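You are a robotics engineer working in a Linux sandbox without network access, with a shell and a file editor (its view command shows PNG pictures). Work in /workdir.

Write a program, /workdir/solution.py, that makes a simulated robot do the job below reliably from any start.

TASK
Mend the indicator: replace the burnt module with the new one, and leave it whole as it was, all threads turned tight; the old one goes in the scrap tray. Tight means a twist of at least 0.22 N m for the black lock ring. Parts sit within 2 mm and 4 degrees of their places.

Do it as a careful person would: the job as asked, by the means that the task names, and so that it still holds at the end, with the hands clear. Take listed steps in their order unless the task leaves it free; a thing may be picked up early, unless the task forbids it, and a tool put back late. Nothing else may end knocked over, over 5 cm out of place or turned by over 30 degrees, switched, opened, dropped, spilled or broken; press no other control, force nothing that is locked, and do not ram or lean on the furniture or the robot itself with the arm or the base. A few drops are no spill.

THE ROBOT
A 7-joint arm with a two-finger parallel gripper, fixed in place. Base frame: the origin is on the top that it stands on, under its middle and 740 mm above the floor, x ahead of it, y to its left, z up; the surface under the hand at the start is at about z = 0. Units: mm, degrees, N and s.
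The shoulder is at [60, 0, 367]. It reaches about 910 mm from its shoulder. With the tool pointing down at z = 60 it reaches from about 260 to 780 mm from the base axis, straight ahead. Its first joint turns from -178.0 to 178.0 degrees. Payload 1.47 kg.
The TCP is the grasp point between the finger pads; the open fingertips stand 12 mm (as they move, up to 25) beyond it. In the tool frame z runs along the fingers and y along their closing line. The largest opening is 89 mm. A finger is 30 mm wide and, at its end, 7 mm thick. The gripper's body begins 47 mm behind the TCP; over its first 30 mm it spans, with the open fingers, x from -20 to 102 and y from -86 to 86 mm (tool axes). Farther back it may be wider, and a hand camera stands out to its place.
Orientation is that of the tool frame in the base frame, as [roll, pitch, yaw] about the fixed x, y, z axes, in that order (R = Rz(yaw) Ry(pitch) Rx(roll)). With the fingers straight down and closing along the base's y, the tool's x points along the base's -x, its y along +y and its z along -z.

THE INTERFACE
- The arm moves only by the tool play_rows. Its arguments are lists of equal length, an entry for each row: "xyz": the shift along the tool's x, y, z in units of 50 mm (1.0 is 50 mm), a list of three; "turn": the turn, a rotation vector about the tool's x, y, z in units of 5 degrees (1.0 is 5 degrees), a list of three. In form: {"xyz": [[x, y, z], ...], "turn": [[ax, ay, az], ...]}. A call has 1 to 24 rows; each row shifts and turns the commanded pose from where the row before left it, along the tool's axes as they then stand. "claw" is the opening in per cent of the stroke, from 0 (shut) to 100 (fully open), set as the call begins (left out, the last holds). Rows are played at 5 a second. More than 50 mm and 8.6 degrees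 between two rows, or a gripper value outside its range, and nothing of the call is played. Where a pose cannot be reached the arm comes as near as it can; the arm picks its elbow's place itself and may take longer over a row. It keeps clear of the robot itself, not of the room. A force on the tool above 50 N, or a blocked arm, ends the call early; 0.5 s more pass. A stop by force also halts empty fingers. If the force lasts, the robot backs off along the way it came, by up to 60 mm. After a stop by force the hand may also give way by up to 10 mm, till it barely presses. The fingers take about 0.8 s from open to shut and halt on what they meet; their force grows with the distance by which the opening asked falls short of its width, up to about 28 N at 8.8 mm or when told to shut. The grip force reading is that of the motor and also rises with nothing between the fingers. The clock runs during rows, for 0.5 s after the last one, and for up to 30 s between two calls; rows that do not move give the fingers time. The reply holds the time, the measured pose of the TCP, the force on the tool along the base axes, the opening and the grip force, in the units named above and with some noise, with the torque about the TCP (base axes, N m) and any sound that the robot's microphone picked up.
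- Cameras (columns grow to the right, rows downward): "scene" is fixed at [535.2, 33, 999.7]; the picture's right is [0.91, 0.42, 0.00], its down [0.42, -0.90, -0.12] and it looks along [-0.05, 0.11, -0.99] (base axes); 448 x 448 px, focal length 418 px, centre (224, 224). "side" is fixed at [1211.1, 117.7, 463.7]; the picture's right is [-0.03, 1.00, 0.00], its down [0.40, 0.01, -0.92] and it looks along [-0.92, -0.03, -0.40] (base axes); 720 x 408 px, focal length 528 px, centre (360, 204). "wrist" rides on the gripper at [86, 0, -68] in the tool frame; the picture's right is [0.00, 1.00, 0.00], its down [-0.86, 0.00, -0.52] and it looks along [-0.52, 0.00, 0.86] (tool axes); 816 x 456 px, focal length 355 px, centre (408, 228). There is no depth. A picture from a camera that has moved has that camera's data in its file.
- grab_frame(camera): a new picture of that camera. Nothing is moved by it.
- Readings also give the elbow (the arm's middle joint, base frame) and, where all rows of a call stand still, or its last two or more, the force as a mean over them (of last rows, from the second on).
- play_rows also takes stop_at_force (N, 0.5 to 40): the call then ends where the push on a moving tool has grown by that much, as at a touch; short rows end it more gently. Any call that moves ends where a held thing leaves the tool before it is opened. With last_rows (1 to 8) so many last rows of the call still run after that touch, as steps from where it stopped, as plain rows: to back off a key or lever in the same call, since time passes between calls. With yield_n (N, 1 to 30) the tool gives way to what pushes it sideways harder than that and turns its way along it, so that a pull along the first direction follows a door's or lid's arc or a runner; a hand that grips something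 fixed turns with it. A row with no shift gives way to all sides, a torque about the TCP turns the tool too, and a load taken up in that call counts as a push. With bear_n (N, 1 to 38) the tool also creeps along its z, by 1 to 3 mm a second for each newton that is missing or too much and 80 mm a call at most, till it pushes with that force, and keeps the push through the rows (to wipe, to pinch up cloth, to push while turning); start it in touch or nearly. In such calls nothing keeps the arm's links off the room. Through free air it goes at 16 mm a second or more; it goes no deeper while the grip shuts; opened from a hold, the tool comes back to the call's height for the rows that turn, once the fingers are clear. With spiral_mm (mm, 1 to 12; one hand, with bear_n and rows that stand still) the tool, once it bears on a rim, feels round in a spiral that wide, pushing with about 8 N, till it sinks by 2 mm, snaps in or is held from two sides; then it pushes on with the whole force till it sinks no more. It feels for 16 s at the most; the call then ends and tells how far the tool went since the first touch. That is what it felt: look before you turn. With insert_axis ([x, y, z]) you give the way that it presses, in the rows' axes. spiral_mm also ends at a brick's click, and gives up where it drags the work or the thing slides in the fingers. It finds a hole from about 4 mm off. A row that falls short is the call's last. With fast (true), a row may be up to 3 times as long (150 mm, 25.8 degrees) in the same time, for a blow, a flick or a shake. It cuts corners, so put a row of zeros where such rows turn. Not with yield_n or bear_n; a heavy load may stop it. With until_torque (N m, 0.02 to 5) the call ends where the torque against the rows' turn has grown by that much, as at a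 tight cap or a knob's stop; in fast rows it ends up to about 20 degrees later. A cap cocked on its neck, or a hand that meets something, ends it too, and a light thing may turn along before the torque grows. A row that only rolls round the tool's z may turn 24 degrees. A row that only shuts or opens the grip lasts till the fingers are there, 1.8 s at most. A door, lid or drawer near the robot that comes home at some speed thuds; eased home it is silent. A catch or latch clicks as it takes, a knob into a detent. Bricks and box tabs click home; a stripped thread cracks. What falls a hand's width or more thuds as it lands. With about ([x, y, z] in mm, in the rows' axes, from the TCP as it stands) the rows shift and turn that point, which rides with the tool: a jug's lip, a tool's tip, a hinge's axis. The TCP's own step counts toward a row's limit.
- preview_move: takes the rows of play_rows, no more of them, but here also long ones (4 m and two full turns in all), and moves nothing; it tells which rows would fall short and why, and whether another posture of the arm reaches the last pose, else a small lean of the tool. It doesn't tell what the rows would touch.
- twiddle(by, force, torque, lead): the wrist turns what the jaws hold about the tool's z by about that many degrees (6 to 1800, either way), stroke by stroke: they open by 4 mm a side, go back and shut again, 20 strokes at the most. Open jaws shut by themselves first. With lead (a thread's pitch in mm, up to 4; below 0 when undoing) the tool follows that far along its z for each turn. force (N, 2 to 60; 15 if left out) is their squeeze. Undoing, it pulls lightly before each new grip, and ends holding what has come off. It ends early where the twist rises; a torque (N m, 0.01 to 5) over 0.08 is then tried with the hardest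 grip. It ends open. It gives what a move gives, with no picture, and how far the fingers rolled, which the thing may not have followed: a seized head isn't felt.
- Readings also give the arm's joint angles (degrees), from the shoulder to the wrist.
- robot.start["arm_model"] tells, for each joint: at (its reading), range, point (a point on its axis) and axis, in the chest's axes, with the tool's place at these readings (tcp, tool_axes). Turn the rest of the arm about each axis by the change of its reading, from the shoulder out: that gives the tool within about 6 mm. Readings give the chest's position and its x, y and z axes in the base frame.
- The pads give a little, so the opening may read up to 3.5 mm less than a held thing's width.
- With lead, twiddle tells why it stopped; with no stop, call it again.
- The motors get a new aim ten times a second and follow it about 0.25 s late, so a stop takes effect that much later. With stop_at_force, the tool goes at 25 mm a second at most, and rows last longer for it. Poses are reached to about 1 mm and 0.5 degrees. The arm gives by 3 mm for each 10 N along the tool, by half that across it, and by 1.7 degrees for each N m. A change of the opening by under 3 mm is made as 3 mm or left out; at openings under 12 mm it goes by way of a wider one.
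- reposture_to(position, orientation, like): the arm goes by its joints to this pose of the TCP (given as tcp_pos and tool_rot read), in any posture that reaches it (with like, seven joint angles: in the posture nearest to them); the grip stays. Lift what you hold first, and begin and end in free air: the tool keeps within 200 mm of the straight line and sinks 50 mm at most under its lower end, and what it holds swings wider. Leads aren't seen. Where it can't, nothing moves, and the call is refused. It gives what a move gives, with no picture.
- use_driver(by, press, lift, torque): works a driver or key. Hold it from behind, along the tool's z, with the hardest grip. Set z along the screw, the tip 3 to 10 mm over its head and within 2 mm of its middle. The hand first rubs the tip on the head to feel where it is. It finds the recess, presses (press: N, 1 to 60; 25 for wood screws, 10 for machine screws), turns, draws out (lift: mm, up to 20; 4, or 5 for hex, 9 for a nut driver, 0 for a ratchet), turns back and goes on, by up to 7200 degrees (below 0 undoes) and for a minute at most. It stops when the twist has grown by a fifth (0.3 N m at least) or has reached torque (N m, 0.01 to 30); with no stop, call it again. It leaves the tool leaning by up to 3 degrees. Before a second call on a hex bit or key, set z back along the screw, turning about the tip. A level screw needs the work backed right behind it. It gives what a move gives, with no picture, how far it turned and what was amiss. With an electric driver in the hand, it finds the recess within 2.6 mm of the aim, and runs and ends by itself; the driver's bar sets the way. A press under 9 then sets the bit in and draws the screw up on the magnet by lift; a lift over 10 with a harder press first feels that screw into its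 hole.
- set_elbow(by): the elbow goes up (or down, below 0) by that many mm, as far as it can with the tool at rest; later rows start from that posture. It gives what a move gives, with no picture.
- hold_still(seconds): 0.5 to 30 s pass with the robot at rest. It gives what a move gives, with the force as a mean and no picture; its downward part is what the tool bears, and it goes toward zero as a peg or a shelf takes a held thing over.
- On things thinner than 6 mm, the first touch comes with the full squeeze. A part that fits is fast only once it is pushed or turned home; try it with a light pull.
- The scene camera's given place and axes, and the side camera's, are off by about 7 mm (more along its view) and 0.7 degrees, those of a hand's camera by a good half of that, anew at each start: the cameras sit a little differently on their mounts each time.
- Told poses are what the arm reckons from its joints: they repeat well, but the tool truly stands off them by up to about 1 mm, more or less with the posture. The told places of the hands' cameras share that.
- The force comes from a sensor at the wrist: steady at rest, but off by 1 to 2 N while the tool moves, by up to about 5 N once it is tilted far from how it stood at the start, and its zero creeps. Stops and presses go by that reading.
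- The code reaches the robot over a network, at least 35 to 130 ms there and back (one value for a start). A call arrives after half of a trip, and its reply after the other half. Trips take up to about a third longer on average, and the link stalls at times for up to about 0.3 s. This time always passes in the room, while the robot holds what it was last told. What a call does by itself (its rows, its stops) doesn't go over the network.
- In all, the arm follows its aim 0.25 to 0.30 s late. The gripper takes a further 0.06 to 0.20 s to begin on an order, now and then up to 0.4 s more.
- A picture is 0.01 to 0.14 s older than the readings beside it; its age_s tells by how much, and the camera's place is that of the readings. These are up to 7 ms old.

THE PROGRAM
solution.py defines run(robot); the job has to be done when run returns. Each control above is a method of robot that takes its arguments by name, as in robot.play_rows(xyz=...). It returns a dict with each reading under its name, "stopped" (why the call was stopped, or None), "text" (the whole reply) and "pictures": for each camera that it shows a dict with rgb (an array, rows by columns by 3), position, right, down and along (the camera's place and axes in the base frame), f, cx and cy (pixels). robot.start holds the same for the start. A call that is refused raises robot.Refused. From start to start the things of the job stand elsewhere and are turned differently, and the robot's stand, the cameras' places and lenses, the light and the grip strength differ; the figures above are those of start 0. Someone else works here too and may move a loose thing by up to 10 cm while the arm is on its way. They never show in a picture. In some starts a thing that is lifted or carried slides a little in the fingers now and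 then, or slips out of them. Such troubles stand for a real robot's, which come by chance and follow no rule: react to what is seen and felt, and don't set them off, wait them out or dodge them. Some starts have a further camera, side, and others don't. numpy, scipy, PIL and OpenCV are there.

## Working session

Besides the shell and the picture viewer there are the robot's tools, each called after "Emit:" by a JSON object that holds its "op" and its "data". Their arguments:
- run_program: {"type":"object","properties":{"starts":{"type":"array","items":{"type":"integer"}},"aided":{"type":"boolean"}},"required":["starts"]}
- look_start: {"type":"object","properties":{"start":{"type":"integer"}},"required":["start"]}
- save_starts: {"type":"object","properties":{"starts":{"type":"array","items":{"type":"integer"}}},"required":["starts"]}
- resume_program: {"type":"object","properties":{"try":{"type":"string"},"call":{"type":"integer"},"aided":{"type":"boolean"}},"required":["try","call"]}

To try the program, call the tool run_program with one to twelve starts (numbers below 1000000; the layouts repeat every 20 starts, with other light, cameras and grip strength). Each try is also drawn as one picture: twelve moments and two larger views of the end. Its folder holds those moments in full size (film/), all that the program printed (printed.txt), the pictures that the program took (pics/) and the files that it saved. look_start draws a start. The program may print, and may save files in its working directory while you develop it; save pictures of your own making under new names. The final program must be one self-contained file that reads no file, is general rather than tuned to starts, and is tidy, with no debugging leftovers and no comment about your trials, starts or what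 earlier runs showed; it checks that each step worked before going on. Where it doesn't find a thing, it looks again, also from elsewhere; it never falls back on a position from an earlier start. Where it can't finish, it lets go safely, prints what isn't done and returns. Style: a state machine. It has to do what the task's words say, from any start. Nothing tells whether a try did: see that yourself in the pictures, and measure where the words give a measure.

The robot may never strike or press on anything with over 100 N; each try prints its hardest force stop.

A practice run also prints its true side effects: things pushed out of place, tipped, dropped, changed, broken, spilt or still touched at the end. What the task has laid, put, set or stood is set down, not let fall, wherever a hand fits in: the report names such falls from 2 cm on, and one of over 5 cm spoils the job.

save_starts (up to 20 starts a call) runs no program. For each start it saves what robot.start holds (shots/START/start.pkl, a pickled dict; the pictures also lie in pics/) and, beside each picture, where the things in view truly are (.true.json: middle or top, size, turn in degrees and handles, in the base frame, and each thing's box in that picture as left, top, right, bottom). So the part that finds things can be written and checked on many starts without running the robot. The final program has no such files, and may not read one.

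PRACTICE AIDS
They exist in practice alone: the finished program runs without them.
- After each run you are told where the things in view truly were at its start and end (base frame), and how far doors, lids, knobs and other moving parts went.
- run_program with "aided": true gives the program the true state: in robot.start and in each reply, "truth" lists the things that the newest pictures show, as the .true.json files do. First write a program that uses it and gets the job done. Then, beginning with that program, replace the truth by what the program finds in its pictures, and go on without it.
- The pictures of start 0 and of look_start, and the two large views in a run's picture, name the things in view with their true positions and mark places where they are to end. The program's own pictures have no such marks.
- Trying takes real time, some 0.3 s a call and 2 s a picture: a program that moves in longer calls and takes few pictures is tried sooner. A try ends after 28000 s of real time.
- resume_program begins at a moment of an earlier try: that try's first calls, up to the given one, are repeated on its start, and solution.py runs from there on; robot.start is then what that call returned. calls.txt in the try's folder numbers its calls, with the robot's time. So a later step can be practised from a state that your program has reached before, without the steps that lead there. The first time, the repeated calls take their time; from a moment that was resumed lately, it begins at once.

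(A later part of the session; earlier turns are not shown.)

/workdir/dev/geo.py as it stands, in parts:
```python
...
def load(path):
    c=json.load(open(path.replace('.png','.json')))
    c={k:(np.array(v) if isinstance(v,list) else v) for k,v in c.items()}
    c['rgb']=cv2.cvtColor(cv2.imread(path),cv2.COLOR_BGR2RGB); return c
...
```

```bash
cd /workdir; mkdir -p src; cat > src/a_arm.py <<'E'
import numpy as np
import cv2
from scipy import ndimage
from scipy.spatial.transform import Rotation

SHOULDER = np.array([60.0, 0.0, 367.0])
STROKE = 89.0
UP = np.array([0.0, 0.0, 1.0])


class Trouble(Exception):
    """A step did not work; the state machine may try it again."""


class Dropped(Trouble):
    """The held part has left the fingers."""


def wrap(angle):
    return (angle + 180.0) % 360.0 - 180.0


def at(xy, z):
    return np.array([xy[0], xy[1], z], float)


def radial(pos):
    """Direction, in degrees, from the shoulder's axis to a place."""
    return float(np.degrees(np.arctan2(pos[1] - SHOULDER[1], pos[0] - SHOULDER[0])))


def attitude(heading, pitch=0.0):
    """Tool axes with a level closing line; the camera lies towards heading, pitch raises it."""
    return Rotation.from_euler('ZYX', [heading, -pitch, 180.0], degrees=True).as_matrix()


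def fingertip(width):
    """How far the fingertips stand beyond the TCP at an opening."""
    return float(np.interp(width, [22, 32, 40, 48, 58, 70, 89], [25.6, 25.2, 24.6, 23.5, 21.8, 19.0, 12.5]))


class Arm:
    """Moves in base coordinates, always reckoned from the measured pose."""

    def __init__(self, robot):
        self.robot = robot
        self.read(robot.start)

    def read(self, reply):
        self.reply = reply
        self.pos = np.array(reply['tcp_pos'], float)
        self.rot = Rotation.from_euler('xyz', reply['tool_rot'], degrees=True).as_matrix()
        self.pitch, self.heading = -reply['tool_rot'][1], reply['tool_rot'][2]
        self.width = reply['grip_width']
        self.force = np.array(reply['ft_force'], float)
        self.twist = reply['wrist_torque'][2]
        self.joints = np.array(reply['joint angles'], float)
        return reply

    def route(self, goals, step, turn_step=7.5):
        """Poses through the goals (pos, heading, pitch); the wrist never rolls through its dead zone."""
        poses = [(self.pos, self.heading, self.pitch)]
        for pos, heading, pitch in goals:
            p0, h0, t0 = poses[-1]
            swing = wrap(radial(pos) - radial(p0)) + wrap(heading - radial(pos)) - wrap(h0 - radial(p0))
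            count = int(max(1, np.ceil(np.linalg.norm(pos - p0) / step),
                            np.ceil(np.hypot(swing, pitch - t0) / turn_step)))
            poses += [(p0 + s * (pos - p0), h0 + s * swing, t0 + s * (pitch - t0))
                      for s in np.arange(1, count + 1) / count]
        return poses[1:]

    def rows(self, poses):
        pos, rot, xyz, turn = self.pos, self.rot, [], []
        for p, heading, pitch in poses:
            r = attitude(heading, pitch)
            xyz.append((rot.T @ (p - pos) / 50.0).tolist())
            turn.append((Rotation.from_matrix(rot.T @ r).as_rotvec(degrees=True) / 5.0).tolist())
            pos, rot = p, r
        return xyz, turn

    def play(self, xyz, turn, **options):
        """Plays rows; tells whether a stop that was asked for ended them."""
        for first in range(0, len(xyz), 24):
            reply = self.read(self.robot.play_rows(xyz=xyz[first:first + 24], turn=turn[first:first + 24], **options))
            stop = reply['stopped']
            if not stop:
                continue
            if 'left the tool' in stop:
                raise Dropped(stop)
            if 'asked' in stop or 'spiral_mm' in options:
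                return True
            raise Trouble(stop)
        return False

    def move(self, pos, heading=None, pitch=0.0, step=35.0, **options):
        heading = self.heading if heading is None else heading
        return self.play(*self.rows(self.route([(np.asarray(pos, float), heading, pitch)], step)), **options)

    def settle(self, pos, heading=None, pitch=0.0, within=0.35):
        """Corrects the pose until the TCP reads right across the table."""
        heading = self.heading if heading is None else heading
        for _ in range(6):
            miss = self.pos - pos
            if np.hypot(miss[0], miss[1]) < within and abs(miss[2]) < 2.5 * within \
                    and abs(wrap(self.heading - heading)) < 1.0 and abs(self.pitch - pitch) < 1.0:
                return
            self.move(pos, heading, pitch, step=20.0)

    def feel(self, shift, force, step=2.0):
        """Goes straight by shift until the tool is pushed back with force; tells whether it was."""
        count = int(np.ceil(np.linalg.norm(shift) / step))
        row = (self.rot.T @ np.asarray(shift, float) / count / 50.0).tolist()
        return self.play([row] * count, [[0, 0, 0]] * count, stop_at_force=force)

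    def screw(self, angle, lead=0.0, step=20.0, **options):
        """Rolls about the tool's z (clockwise from above), advancing by lead for each turn."""
        count = int(np.ceil(abs(angle) / step))
        part = angle / count
        return self.play([[0, 0, lead * part / 360.0 / 50.0]] * count, [[0, 0, part / 5.0]] * count, **options)

    def grip(self, width):
        self.play([[0, 0, 0]], [[0, 0, 0]], claw=float(np.clip(100.0 * width / STROKE, 0.0, 100.0)))
E
cat > dev/exp_common.py <<'E'

def things(r): return {t['name']: t for t in r.get('truth', [])}
NAMES = dict(ring='black lock ring', dome='amber dome', diff='white diffuser', refl='reflector cup', burnt='burnt module', new='new module')
def tru(a, key, cam='wrist'):
    t = things(a.robot.grab_frame(camera=cam)).get(NAMES[key])
    return t and (t['centre'], t['tilt'], t['yaw'])
def line(a):
    r = a.reply
    return f"p {r['tcp_pos']} h {r['tool_rot'][2]} F {r['ft_force']} Tz {r['wrist_torque'][2]} w {r['grip_width']} {(r['stopped'] or '')[:200]} {[ (k,v) for k,v in r.items() if 'sound' in k or 'heard' in k] or ''}"
E
cat src/a_arm.py dev/exp_common.py > solution.py; cat >> solution.py <<'E'

def run(robot):
    a = Arm(robot); C = np.array(things(robot.start)['amber dome']['centre'][:2]); az = radial(C)
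    a.read(robot.reposture_to(position=[C[0], C[1], 300], orientation=[180,0,az], like=[az,0,0,120,0,60,0]))
    a.move(at(C,100), az-60, claw=78); a.settle(at(C,100)); a.feel([0,0,-41.2], 6, 5); a.settle(at(C,58.8), within=.3)
    a.grip(0); print('grip', line(a))
    for j in range(8): a.screw(-1, step=.5); print('  u', line(a))
    a.screw(-100, 2); print(line(a))
    a.grip(68); a.screw(-10); a.settle(at(C,59.3), within=.3); a.grip(0); print('grip', line(a))
    a.screw(70, 2, 5, until_torque=0.08); print(line(a))
    for j in range(60):
        a.screw(1.5, step=.75); print('  t', line(a))
        if a.twist > 0.3: break
    for j in range(3): a.read(robot.hold_still(seconds=1)); print('  hold', line(a))
    a.grip(68); print(tru(a,'ring'), line(a)); a.screw(-30); a.settle(at(C,58.8), within=.3); a.grip(0); print('regrip', line(a))
    for j in range(40):
        a.screw(1, step=.5); print('  T', line(a))
        if a.twist > 1.2: break
    a.grip(75); a.move(at(C,140)); print(tru(a,'ring'))
E
```

```text
(no output)
```

Emit:
{"op": "run_program", "data": {"starts": [10], "aided": true}}

```text
start 10: the program ran to its end; ended at 136 s after 110 calls; force stops 0; side effects: none; picture: runs/012_start10/film.png
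truly, at the start (base frame, mm): new module middle [652.0, -40.0, 11.0], turned 169.0 degrees; amber dome middle [500.0, 20.0, 65.0], turned 180.0 degrees; black lock ring middle [500.0, 20.0, 43.0], turned 180.0 degrees; scrap top [280.0, -70.0, 4.0], turned 180.0 degrees; leaflet middle [579.0, -278.0, 133.0], turned 178.0 degrees; scrap tray middle [280.0, -70.0, 10.0], turned 180.0 degrees
truly, at the end (base frame, mm): new module middle [652.0, -40.0, 11.0], turned 169.0 degrees; amber dome middle [500.0, 20.0, 65.0], turned 180.0 degrees; black lock ring middle [500.0, 20.0, 43.0], turned 171.0 degrees; scrap top [280.0, -70.0, 4.0], turned 180.0 degrees; spares tray middle [652.0, -40.0, 10.0], turned 169.0 degrees; scrap tray middle [280.0, -70.0, 10.0], turned 180.0 degrees; leaflet middle [579.0, -278.0, 133.0], turned 178.0 degrees
5, 20.0, 58.7] h -26.2 F [-1.5, -3.4, 0.2] Tz 0.6 w 57.9  
  T p [499.4, 20.1, 58.7] h -27.0 F [0.3, -3.8, 0.0] Tz 0.41 w 57.9  
  T p [499.5, 20.1, 58.8] h -28.2 F [-0.4, -4.4, 0.2] Tz 0.63 w 57.9  
  T p [499.2, 20.2, 58.7] h -29.1 F [-0.7, -3.8, 0.5] Tz 0.61 w 57.9  
  T p [499.4, 20.1, 58.7] h -30.1 F [-1.8, -2.5, 0.9] Tz 0.43 w 57.9  
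  T p [499.3, 20.2, 58.6] h -31.3 F [-2.4, -3.1, 1.1] Tz 0.5 w 57.9  
  T p [499.3, 20.2, 58.6] h -32.3 F [-0.7, -3.2, 0.1] Tz 0.5 w 57.9  
  T p [499.6, 20.0, 58.6] h -33.6 F [-2.5, -1.9, 0.8] Tz 0.33 w 57.6  
  T p [499.5, 20.1, 58.6] h -34.7 F [-1.0, -2.7, 0.2] Tz 0.38 w 57.6  
  T p [499.2, 20.3, 58.7] h -35.8 F [-0.4, -2.8, 0.0] Tz 0.35 w 57.6  
  T p [499.4, 20.2, 58.8] h -36.8 F [-1.0, -1.6, 0.1] Tz 0.21 w 57.3  
  T p [499.6, 20.1, 58.7] h -37.7 F [-0.6, -1.3, 0.2] Tz 0.1 w 57.3  
  T p [499.4, 20.2, 58.7] h -38.5 F [-0.4, -3.0, 0.0] Tz 0.39 w 57.3  
  T p [499.4, 20.3, 58.6] h -39.4 F [-2.5, -2.3, -0.2] Tz 0.52 w 56.7  
  T p [499.4, 20.2, 58.7] h -40.5 F [0.1, -1.0, -0.1] Tz 0.53 w 56.7  
  T p [499.4, 20.3, 58.8] h -41.3 F [-2.2, -0.4, -0.1] Tz 0.67 w 56.7  
  T p [499.4, 20.3, 58.6] h -42.0 F [0.1, 0.2, 0.9] Tz 0.6 w 57.3  
  T p [499.4, 20.4, 58.7] h -43.1 F [-1.2, 0.3, 1.0] Tz 0.57 w 57.3  
  T p [499.2, 20.5, 58.7] h -44.0 F [-3.4, -0.4, 0.1] Tz 0.68 w 57.3  
  T p [499.6, 20.2, 58.7] h -45.1 F [-2.9, -1.0, 0.1] Tz 0.79 w 57.3  
  T p [499.7, 20.1, 58.7] h -45.8 F [-1.4, -2.6, 0.0] Tz 0.86 w 57.6  
  T p [499.8, 20.0, 58.6] h -46.8 F [-1.7, -2.8, 0.3] Tz 0.82 w 57.6  
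  T p [499.8, 20.1, 58.7] h -47.9 F [-1.7, -2.9, 0.0] Tz 0.73 w 57.6  
  T p [499.6, 20.2, 58.6] h -49.0 F [-0.9, -2.7, 0.1] Tz 0.72 w 57.6  
  T p [499.5, 20.4, 58.7] h -49.9 F [-1.3, -1.3, 0.1] Tz 0.66 w 57.9  
  T p [499.3, 20.7, 58.6] h -51.1 F [-0.8, -0.4, 0.6] Tz 0.59 w 57.9  
  T p [499.4, 20.7, 58.5] h -52.1 F [-2.3, -0.7, 0.1] Tz 0.64 w 57.9  
  T p [499.5, 20.5, 58.6] h -53.0 F [-1.0, -0.5, 0.2] Tz 0.61 w 57.9  
  T p [499.4, 20.5, 58.6] h -54.1 F [-0.9, -0.5, 0.4] Tz 0.55 w 57.9  
  T p [499.3, 20.7, 58.6] h -55.2 F [-0.6, 0.0, 0.7] Tz 0.44 w 57.9  
  T p [499.5, 20.6, 58.5] h -56.3 F [-2.1, -1.2, -0.1] Tz 0.46 w 57.9  
  T p [499.4, 20.8, 58.7] h -57.6 F [0.1, 0.9, -0.1] Tz 0.33 w 57.9  
  T p [499.6, 20.5, 58.9] h -58.7 F [-2.9, -0.5, -0.1] Tz 0.39 w 57.6  
  T p [499.5, 20.5, 59.0] h -59.3 F [-0.2, -0.4, -0.2] Tz 0.43 w 57.6  
  T p [499.5, 20.5, 59.4] h -60.7 F [-0.1, 0.3, -0.2] Tz 0.31 w 57.6  
([500.0, 20.0, 43.0], 0, 171.0)
```

```bash
cd /workdir; sed -E 's/p \[[^]]*\] //; s/F \[[^]]*\] //; s/ w [0-9.]+//' runs/012_*/printed.txt | tr -s ' ' | tr '\n' ';' | cut -c1-2600
```

```text
grip h -57.8 Tz -0.05 ; u h -56.7 Tz -0.01 ; u h -55.8 Tz 0.04 ; u h -54.6 Tz 0.0 ; u h -53.7 Tz -0.02 ; u h -52.5 Tz 0.0 ; u h -51.7 Tz -0.03 ; u h -50.7 Tz -0.02 ; u h -49.6 Tz -0.04 ;h 50.5 Tz 0.03 ;grip h 60.4 Tz 0.02 ;h -9.5 Tz 0.03 ; t h -11.2 Tz 0.01 ; t h -12.6 Tz 0.03 ; t h -14.3 Tz 0.03 ; t h -15.8 Tz 0.02 ; t h -17.1 Tz 0.02 ; t h -18.8 Tz 0.02 ; t h -20.0 Tz 0.03 ; t h -21.5 Tz 0.0 ; t h -23.0 Tz 0.03 ; t h -24.5 Tz 0.03 ; t h -25.9 Tz 0.01 ; t h -27.5 Tz 0.04 ; t h -28.8 Tz 0.04 ; t h -30.7 Tz 0.04 ; t h -32.0 Tz 0.04 ; t h -33.4 Tz 0.04 ; t h -34.8 Tz 0.03 ; t h -36.8 Tz 0.03 ; t h -38.0 Tz 0.03 ; t h -39.8 Tz 0.04 ; t h -41.1 Tz 0.04 ; t h -42.5 Tz 0.02 ; t h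 -43.9 Tz 0.04 ; t h -45.6 Tz 0.02 ; t h -46.9 Tz 0.07 ; t h -48.7 Tz 0.07 ; t h -49.9 Tz -0.03 ; t h -51.1 Tz 0.31 ; hold h -51.5 Tz -0.14 ; hold h -51.6 Tz -0.21 ; hold h -51.6 Tz -0.18 ;([500.0, 20.0, 43.0], 0, 177.0) h -51.6 Tz 0.0 ;regrip h -21.2 Tz 0.14 ; T h -21.8 Tz 0.34 ; T h -22.7 Tz 0.13 ; T h -23.6 Tz 0.38 ; T h -24.7 Tz 0.5 ; T h -25.4 Tz 0.35 ; T h -26.2 Tz 0.6 ; T h -27.0 Tz 0.41 ; T h -28.2 Tz 0.63 ; T h -29.1 Tz 0.61 ; T h -30.1 Tz 0.43 ; T h -31.3 Tz 0.5 ; T h -32.3 Tz 0.5 ; T h -33.6 Tz 0.33 ; T h -34.7 Tz 0.38 ; T h -35.8 Tz 0.35 ; T h -36.8 Tz 0.21 ; T h -37.7 Tz 0.1 ; T h -38.5 Tz 0.39 ; T h -39.4 Tz 0.52 ; T h -40.5 Tz 0.53 ; T h -41.3 Tz 0.67 ; T h -42.0 Tz 0.6 ; T h -43.1 Tz 0.57 ; T h -44.0 Tz 0.68 ; T h -45.1 Tz 0.79 ; T h -45.8 Tz 0.86 ; T h -46.8 Tz 0.82 ; T h -47.9 Tz 0.73 ; T h -49.0 Tz 0.72 ; T h -49.9 Tz 0.66 ; T h -51.1 Tz 0.59 ; T h -52.1 Tz 0.64 ; T h -53.0 Tz 0.61 ; T h -54.1 Tz 0.55 ; T h -55.2 Tz 0.44 ; T h -56.3 Tz 0.46 ; T h -57.6 Tz 0.33 ; T h -58.7 Tz 0.39 ; T h -59.3 Tz 0.43 ; T h -60.7 Tz 0.31 ;([500.0, 20.0, 43.0], 0, 171.0);
```

```bash
cd /workdir; cat src/a_arm.py dev/exp_common.py > solution.py; cat >> solution.py <<'E'

def run(robot):
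    a = Arm(robot); C = np.array(things(robot.start)['amber dome']['centre'][:2]); az = radial(C)
    a.read(robot.reposture_to(position=[C[0], C[1], 300], orientation=[180,0,az], like=[az,0,0,120,0,60,0]))
    a.move(at(C,100), az, claw=78); a.settle(at(C,100)); a.feel([0,0,-41.2], 6, 5)
    def take(h):
        a.grip(70); a.move(at(C,58.8), az+h); a.settle(at(C,58.8), within=.3); a.grip(0)
    def undo(h):
        take(h); y = tru(a,'ring')[2]; T = []
        for j in range(14): a.screw(-.6, step=.3); T.append(a.twist)
        print('   after regrip', y, 'undo', T, tru(a,'ring')[2]); a.screw(-30, 2, 10)
    undo(-20)
    for k, (tq, st) in enumerate(((0.3,1),(0.4,1),(0.5,1),(0.4,3),(0.15,10))):
        take(30+7*k); s = a.screw(72, 2, st, until_torque=tq); print('until', tq, st, line(a)); a.grip(70); print('   yaw', tru(a,'ring')[2])
        undo(-20+5*k)
    for k, tq in enumerate((0.3,0.4,0.5)):
        take(30+7*k); r = a.read(robot.twiddle(by=80, torque=tq, lead=2, force=30)); print('twiddle', tq, line(a), r['joint angles'], r['text'].split('\n')[-3:]); print('   yaw', tru(a,'ring')[2])
        undo(-20+5*k)
    a.grip(75); a.move(at(C,140))
E
```

```text
(no output)
```

Emit:
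{"op": "run_program", "data": {"starts": [10,23], "aided": true}}

```text
start 10: the program ran to its end; ended at 400 s after 306 calls; force stops 0; side effects: none; picture: runs/013_start10/film.png
truly, at the start (base frame, mm): new module middle [652.0, -40.0, 11.0], turned 169.0 degrees; amber dome middle [500.0, 20.0, 65.0], turned 180.0 degrees; black lock ring middle [500.0, 20.0, 43.0], turned 180.0 degrees; scrap top [280.0, -70.0, 4.0], turned 180.0 degrees; leaflet middle [579.0, -278.0, 133.0], turned 178.0 degrees; scrap tray middle [280.0, -70.0, 10.0], turned 180.0 degrees
truly, at the end (base frame, mm): new module middle [652.0, -40.0, 11.0], turned 169.0 degrees; amber dome middle [500.0, 20.0, 65.0], turned -180.0 degrees; black lock ring middle [500.0, 20.0, 43.0], turned -161.0 degrees; scrap top [280.0, -70.0, 4.0], turned 180.0 degrees; spares tray middle [652.0, -40.0, 10.0], turned 169.0 degrees; scrap tray middle [280.0, -70.0, 10.0], turned 180.0 degrees; leaflet middle [579.0, -278.0, 133.0], turned 178.0 degrees
.6, 19.8, 58.4] h 2.7 F [0.1, 0.6, -0.1] Tz -0.06 w 57.6 stopped in row 15: the torque grew by the amount asked; the commanded pose is now the measured one 
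   yaw 175.0
   after regrip 175.0 undo [-0.17, -0.15, -0.27, -0.19, -0.16, -0.07, -0.05, -0.07, -0.04, -0.04, -0.04, -0.04, -0.04, -0.03] -175.0
until 0.5 1 p [500.8, 19.7, 59.3] h 5.3 F [0.2, -3.2, 0.5] Tz -0.15 w 56.7 stopped in row 19: the torque grew by the amount asked; the commanded pose is now the measured one 
   yaw 174.0
   after regrip 174.0 undo [-0.05, -0.41, -0.26, -0.14, -0.12, -0.17, -0.2, -0.18, -0.05, -0.25, -0.24, -0.28, -0.16, 0.07] 178.0
until 0.4 3 p [500.4, 19.8, 58.5] h 20.0 F [0.1, 1.2, -0.1] Tz -0.5 w 57.9 stopped in row 13: the torque grew by the amount asked; the commanded pose is now the measured one 
   yaw 174.0
   after regrip 174.0 undo [-0.02, 0.0, -0.25, 0.01, 0.01, -0.2, -0.08, -0.29, -0.03, 0.0, 0.05, 0.11, -0.1, -0.42] 174.0
until 0.15 10 p [501.0, 20.0, 58.6] h 32.0 F [2.2, 0.2, -0.2] Tz -0.16 w 56.7 stopped in row 5: the torque grew by the amount asked; the commanded pose is now the measured one 
   yaw 179.0
   after regrip 179.0 undo [0.13, -0.04, -0.01, -0.07, -0.03, 0.05, -0.06, 0.01, -0.02, -0.01, -0.05, -0.03, -0.04, -0.04] -174.0
twiddle 0.3 p [499.5, 19.5, 58.9] h 25.5 F [-0.1, 0.0, -0.1] Tz 0.0 w 72.3 the twist at the wrist rose to the torque asked for  [-3.0, 27.0, 4.6, 134.3, -6.2, 18.7, -18.4] ['fingers rolled: 40.0', 'strokes: 2', 'stopped: the twist at the wrist rose to the torque asked for']
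   yaw 171.0
   after regrip 171.0 undo [-0.54, -0.53, -0.67, -0.67, -0.69, -0.75, -0.29, -0.62, -0.5, -0.51, -0.47, -0.41, -0.28, -0.46] 172.0
twiddle 0.4 p [500.7, 19.9, 58.4] h 24.9 F [0.2, 0.2, 0.0] Tz -0.01 w 71.1 the twist at the wrist rose to the torque asked for  [-2.7, 27.2, 4.4, 134.0, -6.0, 18.8, -18.0] ['fingers rolled: 10.0', 'strokes: 2', 'stopped: the twist at the wrist rose to the torque asked for']
   yaw 171.0
   after regrip 171.0 undo [-0.34, -0.26, -0.3, -0.45, -0.23, -0.47, -0.2, -0.51, -0.2, -0.26, -0.11, -0.27, -0.16, -0.25] 171.0
twiddle 0.5 p [501.4, 20.0, 58.9] h 21.7 F [0.0, 0.2, 0.0] Tz -0.01 w 71.1 the twist at the wrist rose to the torque asked for  [-2.3, 27.2, 4.2, 133.6, -4.9, 19.3, -15.8] ['fingers rolled: 19.0', 'strokes: 2', 'stopped: the twist at the wrist rose to the torque asked for']
   yaw 169.0
   after regrip 169.0 undo [-0.06, -0.02, 0.09, -0.25, -0.28, -0.2, 0.2, 0.03, -0.03, 0.08, -0.2, -0.25, -0.39, -0.38] 169.0

start 23: the program ran to its end; ended at 371 s after 299 calls; force stops 0; side effects: none; picture: runs/013_start23/film.png
truly, at the start (base frame, mm): new module middle [732.0, 13.0, 11.0], turned -179.0 degrees; amber dome middle [550.0, 70.0, 65.0], turned 180.0 degrees; black lock ring middle [550.0, 70.0, 43.0], turned 180.0 degrees; scrap top [330.0, -20.0, 4.0], turned 180.0 degrees; leaflet middle [441.0, -255.0, 133.0], turned -175.0 degrees; scrap tray middle [330.0, -20.0, 10.0], turned 180.0 degrees
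truly, at the end (base frame, mm): new module middle [732.0, 13.0, 11.0], turned -179.0 degrees; amber dome middle [550.0, 70.0, 65.0], turned -180.0 degrees; black lock ring middle [550.0, 70.0, 43.0], turned -158.0 degrees; scrap top [330.0, -20.0, 4.0], turned 180.0 degrees; spares tray middle [732.0, 13.0, 10.0], turned -179.0 degrees; scrap tray middle [330.0, -20.0, 10.0], turned 180.0 degrees; leaflet middle [443.0, -254.0, 133.0], turned -175.0 degrees
4 1 p [550.6, 69.9, 58.8] h 4.2 F [-1.3, 0.1, 0.3] Tz -0.14 w 57.2 stopped in row 18: the torque grew by the amount asked; the commanded pose is now the measured one 
   yaw 176.0
   after regrip 176.0 undo [-0.28, -0.16, -0.16, -0.02, 0.05, -0.15, -0.15, -0.09, 0.03, -0.02, -0.05, 0.0, -0.04, -0.03] -176.0
until 0.5 1 p [550.3, 70.0, 58.8] h 7.3 F [-0.9, 0.9, 0.3] Tz -0.27 w 56.7 stopped in row 23: the torque grew by the amount asked; the commanded pose is now the measured one 
   yaw 175.0
   after regrip 175.0 undo [-0.3, -0.25, -0.08, -0.28, -0.06, -0.37, -0.19, -0.21, 0.09, -0.09, -0.15, -0.04, -0.13, -0.23] 175.0
until 0.4 3 p [549.8, 69.8, 58.5] h 28.7 F [-0.2, -2.3, 1.0] Tz -0.17 w 56.7 stopped in row 12: the torque grew by the amount asked; the commanded pose is now the measured one 
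   yaw 175.0
   after regrip 175.0 undo [0.22, 0.16, -0.18, 0.09, -0.34, -0.23, 0.15, -0.24, 0.19, 0.15, -0.19, 0.04, 0.12, -0.11] 180.0
until 0.15 10 p [550.8, 70.4, 59.8] h 31.9 F [1.0, 1.7, 0.5] Tz -0.23 w 56.7 stopped in row 6: the torque grew by the amount asked; the commanded pose is now the measured one 
   yaw 178.0
   after regrip 178.0 undo [0.23, -0.09, 0.09, -0.01, 0.14, -0.06, 0.1, -0.11, -0.1, 0.02, -0.03, -0.02, -0.03, -0.02] -175.0
twiddle 0.3 p [550.6, 70.1, 58.9] h 31.0 F [-0.5, 0.0, 0.4] Tz 0.0 w 72.3 the twist at the wrist rose to the torque asked for  [1.9, 33.4, 5.8, 121.8, -7.5, 25.1, -17.5] ['fingers rolled: 41.0', 'strokes: 2', 'stopped: the twist at the wrist rose to the torque asked for']
   yaw 176.0
   after regrip 176.0 undo [-0.12, -0.33, -0.09, 0.0, 0.09, -0.09, -0.05, 0.01, 0.03, -0.03, 0.03, 0.03, 0.04, -0.03] -174.0
twiddle 0.4 p [549.4, 69.4, 58.4] h 43.0 F [-0.2, -0.3, 0.0] Tz 0.01 w 72.0 the twist at the wrist rose to the torque asked for  [-0.6, 33.7, 8.1, 121.6, -10.8, 25.7, -27.1] ['fingers rolled: 40.0', 'strokes: 2', 'stopped: the twist at the wrist rose to the torque asked for']
   yaw 172.0
   after regrip 172.0 undo [0.0, -0.33, -0.35, -0.36, -0.25, -0.18, -0.4, -0.36, -0.1, -0.1, -0.23, -0.24, -0.19, -0.17] 172.0
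twiddle 0.5 p [550.8, 70.3, 58.9] h 23.8 F [0.0, 0.1, 0.2] Tz 0.0 w 71.2 the twist at the wrist rose to the torque asked for  [3.0, 33.4, 4.7, 121.8, -5.8, 24.9, -11.6] ['fingers rolled: 20.0', 'strokes: 2', 'stopped: the twist at the wrist rose to the torque asked for']
   yaw 171.0
   after regrip 171.0 undo [-0.04, -0.18, -0.23, 0.09, -0.32, -0.32, -0.62, -0.49, -0.51, -0.28, -0.46, -0.41, -0.61, -0.67] 172.0
```

```bash
cd /workdir; for r in runs/013_*; do sed -E 's/p \[[^]]*\] //; s/F \[[^]]*\] //; s/: the torque grew.*//' $r/printed.txt | head -12; done
```

```text
   after regrip 180.0 undo [0.08, 0.01, 0.06, -0.03, -0.03, -0.01, 0.02, -0.04, -0.04, -0.04, -0.04, 0.0, -0.03, 0.03] -173.0
until 0.3 1 h -8.1 Tz -0.23 w 57.6 stopped in row 19
   yaw 177.0
   after regrip 176.0 undo [-0.11, 0.12, 0.09, 0.11, -0.17, -0.12, 0.01, 0.09, -0.11, -0.03, -0.07, -0.06, -0.02, -0.02] -178.0
until 0.4 1 h 2.7 Tz -0.06 w 57.6 stopped in row 15
   yaw 175.0
   after regrip 175.0 undo [-0.17, -0.15, -0.27, -0.19, -0.16, -0.07, -0.05, -0.07, -0.04, -0.04, -0.04, -0.04, -0.04, -0.03] -175.0
until 0.5 1 h 5.3 Tz -0.15 w 56.7 stopped in row 19
   yaw 174.0
   after regrip 174.0 undo [-0.05, -0.41, -0.26, -0.14, -0.12, -0.17, -0.2, -0.18, -0.05, -0.25, -0.24, -0.28, -0.16, 0.07] 178.0
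until 0.4 3 h 20.0 Tz -0.5 w 57.9 stopped in row 13
   yaw 174.0
   after regrip 180.0 undo [0.09, -0.02, 0.05, 0.08, -0.01, -0.01, -0.03, -0.04, -0.02, -0.03, -0.03, -0.03, -0.03, -0.03] -172.0
until 0.3 1 h -3.6 Tz 0.1 w 58.0 stopped in row 19
   yaw 177.0
   after regrip 177.0 undo [-0.1, -0.16, -0.11, -0.09, -0.05, -0.09, 0.05, -0.08, -0.04, -0.02, -0.03, -0.03, -0.04, -0.02] -173.0
until 0.4 1 h 4.2 Tz -0.14 w 57.2 stopped in row 18
   yaw 176.0
   after regrip 176.0 undo [-0.28, -0.16, -0.16, -0.02, 0.05, -0.15, -0.15, -0.09, 0.03, -0.02, -0.05, 0.0, -0.04, -0.03] -176.0
until 0.5 1 h 7.3 Tz -0.27 w 56.7 stopped in row 23
   yaw 175.0
   after regrip 175.0 undo [-0.3, -0.25, -0.08, -0.28, -0.06, -0.37, -0.19, -0.21, 0.09, -0.09, -0.15, -0.04, -0.13, -0.23] 175.0
until 0.4 3 h 28.7 Tz -0.17 w 56.7 stopped in row 12
   yaw 175.0
```

```bash
cd /workdir
cat > src/b_view.py <<'E'


class View:
    """One picture with its camera; mount is the hand camera's correction (shift, turn) in its own axes."""

    def __init__(self, picture, mount=None, arm=None):
        self.rgb = np.asarray(picture['rgb'], np.float32)
        self.tone = cv2.GaussianBlur(np.sqrt(self.rgb + 12.0), (0, 0), 0.7)
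        self.f, self.middle = picture['f'], np.array([picture['cx'], picture['cy']]) - 0.5
        self.told = np.array(picture['position'], float), np.array([picture[k] for k in ('right', 'down', 'along')])
        self.hand = None if arm is None else (arm.pos, arm.rot, arm.width)
        self.remount(np.zeros(6) if mount is None else mount)

    def remount(self, mount):
        self.eye = self.told[0] + mount[:3] @ self.told[1]
        self.axes = Rotation.from_rotvec(mount[3:], degrees=True).as_matrix() @ self.told[1]

    def project(self, points):
        local = (points - self.eye) @ self.axes.T
        return self.middle + self.f * local[..., :2] / np.maximum(local[..., 2:], 1e-3)

    def cast(self, pixels, z):
        """Where the rays through pixels meet the level z."""
        flat = (np.asarray(pixels, float) - self.middle) / self.f
        rays = flat @ self.axes[:2] + self.axes[2]
        return self.eye + rays * (z - self.eye[2]) / np.minimum(rays[..., 2:], -1e-3)

    def sample(self, image, pixels):
        rows = pixels.reshape(-1, pixels.shape[-2], 2).astype(np.float32)
        values = cv2.remap(image, rows, None, cv2.INTER_LINEAR, borderMode=cv2.BORDER_REPLICATE)
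        return values.reshape(pixels.shape[:-1] + image.shape[2:])

    def sees(self, points, margin=3.0):
        """Which points lie in the picture and are not behind a finger."""
        pixels = self.project(points)
        seen = np.all((pixels > margin) & (pixels < np.array(self.rgb.shape[1::-1]) - 1 - margin), axis=-1)
        if self.hand is not None:
            pos, rot, width = self.hand
            eye, local = (self.eye - pos) @ rot, (points - pos) @ rot
            tip = fingertip(width)
            for side in (-1.0, 1.0):
                for half, thick, back in ((16.5, 9.5, -1.5), (18.0, 15.0, 14.0), (20.0, 40.0, 38.0)):
                    low = np.array([-half, min(side * (width / 2 - 0.3), side * (width / 2 + thick)), tip - 90.0])
                    high = np.array([half, max(side * (width / 2 - 0.3), side * (width / 2 + thick)), tip - back])
                    seen &= ~crosses_box(eye, local, low, high)
        return seen

    def edges(self, points, tangents, reach):
        """For points of a model line: its normals in the picture, the offset of the nearest edge, and its strength."""
        pixels = self.project(points)
        along = self.project(points + 0.1 * tangents) - pixels
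        along /= np.linalg.norm(along, axis=1, keepdims=True) + 1e-9
        normals = along[:, ::-1] * [1.0, -1.0]
        steps = np.arange(-np.ceil(2 * reach) - 2, np.ceil(2 * reach) + 3) / 2.0
        line = pixels[:, None] + steps[:, None] * normals[:, None]
        colour = sum(self.sample(self.tone, line + s * along[:, None]) for s in (-1.2, 0.0, 1.2)) / 3.0
        slope = np.linalg.norm(colour[:, 2:] - colour[:, :-2], axis=2)
        before, peak, after = slope[:, :-2], slope[:, 1:-1], slope[:, 2:]
        merit = (peak >= before) * (peak > after) * np.sqrt(np.minimum(peak, 2.5)) * np.exp(-(steps[2:-2] / reach) ** 2)
        pick = np.arange(len(points)), merit.argmax(axis=1)
        bend = np.minimum(before[pick] - 2 * peak[pick] + after[pick], -1e-6)
        offsets = steps[2:-2][pick[1]] + 0.25 * np.clip((before[pick] - after[pick]) / bend, -1, 1)
        return pixels + offsets[:, None] * normals, normals, offsets, peak[pick] * (merit[pick] > 0)


def crosses_box(eye, points, low, high):
    """Which lines of sight from eye to points pass through a box."""
    way = points - eye
    way = np.where(np.abs(way) < 1e-9, 1e-9, way)
    first, second = (low - eye) / way, (high - eye) / way
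    enter, leave = np.minimum(first, second).max(axis=-1), np.maximum(first, second).min(axis=-1)
    return (enter < leave) & (enter < 1.0) & (leave > 0.0)


def firmness(strength):
    """Between 0 for the picture's grain and 1 for a clear edge."""
    return np.clip((strength - 0.12) / 0.45, 0.0, 1.0)


def align(views, lines, place, start, spread, reaches):
    """Fits parameters so that model lines lie on the edges of the views.

    lines(values, view) gives the visible model points and tangents in the model's own frame;
    place(values, view, points) gives those points in the base frame. spread is the prior's width."""
    values, spread = np.array(start, float), np.array(spread, float)
    for reach in reaches:
        matches = []
        for view in views:
            points, tangents = lines(values, view)
            if len(points) < 8:
                continue
            world = place(values, view, points)
            found, normals, _, strength = view.edges(world, place(values, view, points + tangents) - world, reach)
            matches.append((view, points, found, normals, firmness(strength)))
        if not matches:
            break

        def misses(trial):
            return np.concatenate([((view.project(place(trial, view, points)) - found) * normals).sum(axis=1)
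                                   for view, points, found, normals, _ in matches])

        trust = np.concatenate([match[4] for match in matches])
        miss = misses(values)
        slope = np.stack([(misses(values + 0.01 * unit) - miss) / 0.01 for unit in np.eye(len(values))], axis=1)
        step = np.zeros(len(values))
        for _ in range(4):
            weight = trust / (1.0 + ((miss + slope @ step) / (0.3 * reach)) ** 2) ** 2
            step = -np.linalg.solve(slope.T @ (weight[:, None] * slope) + np.diag(spread ** -2),
                                    slope.T @ (weight * miss) + (values - start) / spread ** 2)
        values = values + step
    return values
E
cat > dev/lib.py <<'E'
import glob, json, sys, os, pickle, time
for f in sorted(glob.glob('/workdir/src/*.py')): exec(compile(open(f).read(), f, 'exec'))
def pic(path):
    c=json.load(open(path.replace('.png','.json')))
    c={k:(np.array(v) if isinstance(v,list) else v) for k,v in c.items()}
    c['rgb']=cv2.cvtColor(cv2.imread(path),cv2.COLOR_BGR2RGB); return c
class FakeArm:
    def __init__(s, p, width=88.8):
        right,down,along=p['right'],p['down'],p['along']
        x=-0.519*along-0.855*down; z=0.855*along-0.519*down
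        s.rot=np.stack([x,right,z],1); s.pos=p['position']-s.rot@np.array([86.4,0,-67.9]); s.width=width
def wview(path, width=88.8, mount=None):
    p=pic(path); v=View(p, mount, FakeArm(p,width)); v.path=path; return v
def overlay(v, P, box=None, k=3, col=(255,0,255), im=None, pad=25, gamma=.8):
    uv=v.project(P)
    if box is None: box=(int(max(0,uv[:,0].min()-pad)),int(max(0,uv[:,1].min()-pad)),int(uv[:,0].max()+pad),int(uv[:,1].max()+pad))
    if im is None: im=cv2.resize((255*(v.rgb[box[1]:box[3],box[0]:box[2]]/255)**gamma).astype(np.uint8),None,fx=k,fy=k,interpolation=cv2.INTER_CUBIC)
    for u in ((uv-box[:2]+.5)*k-.5): cv2.circle(im,(int(round(u[0])),int(round(u[1]))),0 if k<3 else 1,col,-1)
    return im
def sheet(ims, cols, path='/tmp/a.png'):
    w=max(i.shape[1] for i in ims); h=max(i.shape[0] for i in ims); M=np.zeros((h*((len(ims)+cols-1)//cols),w*min(cols,len(ims)),3),np.uint8)
    for k,i in enumerate(ims): M[k//cols*h:k//cols*h+i.shape[0],k%cols*w:k%cols*w+i.shape[1]]=i
    cv2.imwrite(path,M[...,::-1])
np.set_printoptions(precision=2,suppress=True,linewidth=160)
E
cat > dev/t1.py <<'E'
exec(open('/workdir/dev/lib.py').read())
fs=sorted(glob.glob('/workdir/runs/010_start10/pics/*_wrist.png'))
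views=[wview(f) for f in fs[:6]+fs[-4:]]
C=np.array([500,20.])
def rect(a,b,z,n=30):
    s=np.linspace(-.92,.92,n); P=[];T=[]
    for g in (-1,1):
        P+= [np.c_[s*a,np.full(n,g*b),np.full(n,z)], np.c_[np.full(n,g*a),s*b,np.full(n,z)]]; T+=[np.tile([1.,0,0],(n,1)),np.tile([0,1.,0],(n,1))]
    return np.vstack(P),np.vstack(T)
# orthophotos at several levels to read the plate's size
ims=[]
for v in views[1:5]:
    g=np.stack(np.meshgrid(np.arange(-90,90,.4),np.arange(-60,60,.4)),-1)+C
    P=np.concatenate([g,np.full(g.shape[:2]+(1,),12.)],-1)
    im=v.sample(v.rgb,v.project(P)).astype(np.uint8)
    cv2.rectangle(im,(int(20/.4),int(15/.4)),(int(160/.4),int(105/.4)),(255,0,255),1)
    ims.append(im)
sheet(ims,2)
E
python3 dev/t1.py
```

```text
(no output)
```

View /tmp/a.png

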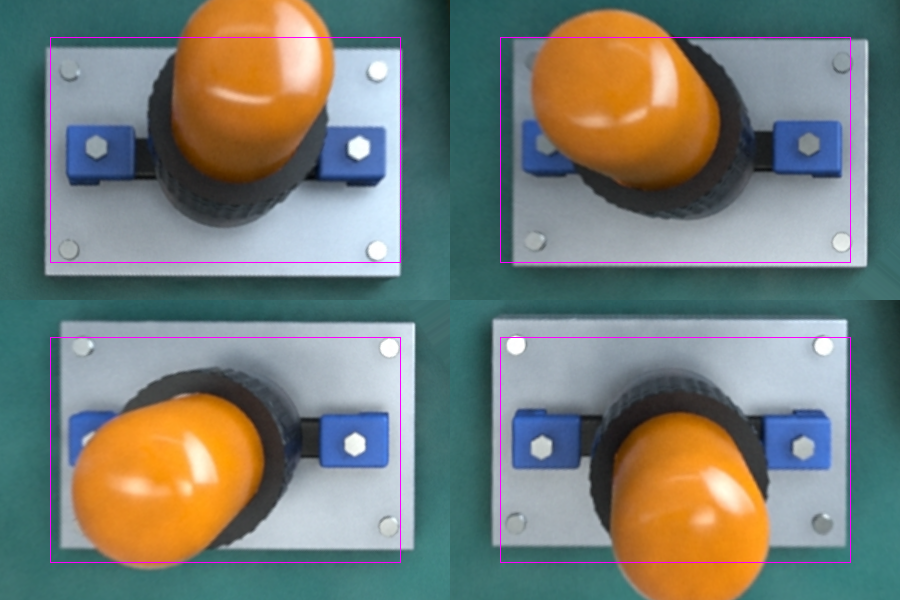

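```bash
cd /workdir; cat > src/c_shape.py <<'E'


class Shape:
    """A round part, given by its cross-section: (radius, height) corners, anticlockwise, from its foot."""

    def __init__(self, section, marks=()):
        self.corners = np.array(section, float)
        self.radius, self.height = self.corners.max(axis=0)
        self.corners[:, 1] -= self.height / 2
        self.marks = [(r, np.sign(z - self.height / 2) * self.height / 2) for r, z in marks]
        sides = np.roll(self.corners, -1, axis=0) - self.corners
        self.normals = sides[:, ::-1] * [1.0, -1.0] / np.linalg.norm(sides, axis=1, keepdims=True)
        self.solid = np.zeros((int(self.height * 8) + 17, int(self.radius * 8) + 9), np.uint8)
        cv2.fillPoly(self.solid, [np.round((self.corners + [0, self.height / 2 + 1]) * 8).astype(np.int32)], 1)

    def contains(self, points):
        col = np.minimum(np.hypot(points[..., 0], points[..., 1]) * 8 + 0.5, self.solid.shape[1] - 1)
        row = np.clip((points[..., 2] + self.height / 2 + 1) * 8 + 0.5, 0, self.solid.shape[0] - 1)
        return self.solid[row.astype(int), col.astype(int)] > 0

    def hides(self, eye, points, skip=0.0):
        """Which points the part hides from eye, both in the part's frame."""
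        way = eye - points
        way /= np.linalg.norm(way, axis=1, keepdims=True)
        size = np.hypot(self.radius, self.height / 2)
        nearest = -(points * way).sum(axis=1, keepdims=True)
        depth = np.maximum(nearest + np.linspace(-size, size, 48), skip)
        return self.contains(points[:, None] + depth[..., None] * way[:, None]).any(axis=1)

    def lines(self, eye, spacing=1.3):
        """Outline, rims and marks as seen from eye: points and tangents in the part's frame."""
        away, bearing = np.hypot(eye[0], eye[1]) + 1e-6, np.arctan2(eye[1], eye[0])
        found = []

        def add(r, z, angle, tangent, normal):
            r, z, angle = np.broadcast_arrays(r, z, angle + bearing)
            out = np.stack([np.cos(angle), np.sin(angle), 0 * angle], axis=1)
            points = r[:, None] * out + z[:, None] * UP
            way = np.cross(UP, out) if tangent is None else tangent[0] * out + tangent[1] * UP
            found.append((points, way, points + 0.35 * (normal[0] * out + normal[1] * UP)))

        for k, (r, z) in enumerate(self.corners):
            before, after = self.normals[k - 1], self.normals[k]
            if r > 0 and before[0] * after[1] - before[1] * after[0] > 0:
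                angle = np.linspace(-np.pi, np.pi, int(2 * np.pi * r / spacing), endpoint=False)
                facing = [n[0] * (away * np.cos(angle) - r) + n[1] * (eye[2] - z) > 0 for n in (before, after)]
                keep = facing[0] | facing[1] if before @ after < 0.8 else facing[0] ^ facing[1]
                add(r, z, angle[keep], None, before + after)
            end = self.corners[(k + 1) % len(self.corners)]
            if after[0] > 0.01:
                cosine = (r - after[1] * (eye[2] - z) / after[0]) / away
                if abs(cosine) < 1:
                    side = end - (r, z)
                    sight = np.sqrt(max(1 - (side[1] * eye[2]) ** 2 / (side @ side) / (eye @ eye), 0.0))
                    count = max(1, int(np.linalg.norm(side) * sight / spacing))
                    s = (np.arange(count) + 0.5) / count
                    for angle in (np.arccos(cosine), -np.arccos(cosine)):
                        add(r + s * side[0], z + s * side[1], angle, side / np.linalg.norm(side), after)
        for r, z in self.marks:
            if (eye[2] - z) * z > 0:
                add(r, z, np.linspace(-np.pi, np.pi, int(2 * np.pi * r / spacing), endpoint=False), None, (0, np.sign(z)))
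        points, tangents, lifted = (np.concatenate(column) for column in zip(*found))
        seen = ~self.hides(eye, lifted)
        return points[seen], tangents[seen]


def frame(axis):
    """Some axes whose z is axis."""
    side = np.cross([0.0, 1.0, 0.0] if abs(axis[1]) < 0.9 else [1.0, 0.0, 0.0], axis)
    side /= np.linalg.norm(side)
    return np.stack([side, np.cross(axis, side), axis], axis=1)
E
cat > dev/t2.py <<'E'
exec(open('/workdir/dev/lib.py').read())
def dome(R=21,cr=10,cz=10,F=24.5,ft=3,H=43):
    a=np.radians(np.linspace(0,90,8))
    return Shape([(19,0),(F,0),(F,ft),(R,ft)]+[(R-cr+cr*np.cos(t),H-cz+cz*np.sin(t)) for t in a]+[(0,H),(0,H-2),(12,H-2),(19,H-10)])
def rect(a,b,z,sp=2.):
    P=[];T=[]
    for g in (-1,1):
        s=np.arange(-a+3,a-2.9,sp); P.append(np.c_[s,0*s+g*b,0*s+z]); T.append(np.tile([1.,0,0],(len(s),1)))
        s=np.arange(-b+3,b-2.9,sp); P.append(np.c_[0*s+g*a,s,0*s+z]); T.append(np.tile([0,1.,0],(len(s),1)))
    return np.vstack(P),np.vstack(T)
def circ(c,r,n=20):
    a=np.linspace(0,2*np.pi,n,endpoint=False); return np.c_[c[0]+r*np.cos(a),c[1]+r*np.sin(a),0*a+c[2]],np.c_[-np.sin(a),np.cos(a),0*a]
fs=sorted(glob.glob('/workdir/runs/010_start10/pics/*_wrist.png'))
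views=[wview(f) for f in fs[:6]]
block=Shape([(0,0),(30,0),(30,52),(22,52),(22,88),(0,88)])
D0=dome()
# values: mount6, x,y,yaw, plate a,b,z, bolt x,y,z,r, dome scale r, dome dz
def lines(v,view):
    view.remount(v[:6]); eye=view.eye-at(v[6:8],0)
    P,T=rect(70,45,12); K=[np.zeros(len(P))]; Ps=[P];Ts=[T]
    for sx in (-1,1):
        for sy in (-1,1):
            p,t=circ((sx*61,sy*36,14),4); Ps.append(p);Ts.append(t);K.append(np.ones(len(p)))
    P=np.vstack(Ps);T=np.vstack(Ts);K=np.concatenate(K)
    k=~block.hides(eye-[0,0,44],P-[0,0,44]); P,T,K=P[k],T[k],K[k]
    p,t=D0.lines(eye-[0,0,65.5]); p=p+[0,0,65.5]; k=p[:,2]>56
    P=np.vstack([P,p[k]]);T=np.vstack([T,t[k]]);K=np.r_[K,2+0*p[k,0]]
    k=view.sees(P+at(v[6:8],0)); return np.c_[P,K][k],np.c_[T,0*K][k]
def place(v,view,Q):
    view.remount(v[:6]); P=Q[:,:3].copy(); K=Q[:,3]
    k=K==0; P[k]=P[k]*[v[9]/70,v[10]/45,v[11]/12]
    k=K==1; s=np.sign(P[k,:2]); P[k,:2]=s*v[12:14]+(P[k,:2]-s*[61,36])*v[15]/4; P[k,2]=v[14]
    k=K==2; P[k,:2]*=v[16]/21; P[k,2]+=v[17]
    return P@Rotation.from_euler('z',v[8],degrees=True).as_matrix().T+at(v[6:8],0)
s=np.array([0,0,0,0,0,0,500,20,0,70,45,12,61,36,14,4,21,0.]); sp=[5,5,5,.5,.5,.5,9,9,3,1e-3,1e-3,1e-3,1e-3,1e-3,1e-3,1e-3,1e-3,1e-3]
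v=align(views,lines,place,s,sp,[16,16,12,12,8,8,6,4,4,3,3,2,2]); print(v)
sp=[5,5,5,.5,.5,.5,9,9,3,1,1,2,2,2,2,1,1,1]
v=align(views,lines,place,v,sp,[4,3,3,2,2,2,1.5,1.5,1.5]); print(v)
sheet([overlay(w,place(v,w,lines(v,w)[0]),k=2,pad=8) for w in views[1:]+views[:1]],3)
E
python3 dev/t2.py
```

```text
[ -0.97   3.62   5.72   0.25   0.13  -0.02 500.4   18.53   0.05  70.    45.    12.    61.    36.    14.     4.    21.     0.  ]
[ -0.96   3.84   5.72   0.19   0.14  -0.07 500.32  18.56   0.01  70.15  44.97  11.82  60.    35.19  14.49   3.46  21.22  -0.02]
```

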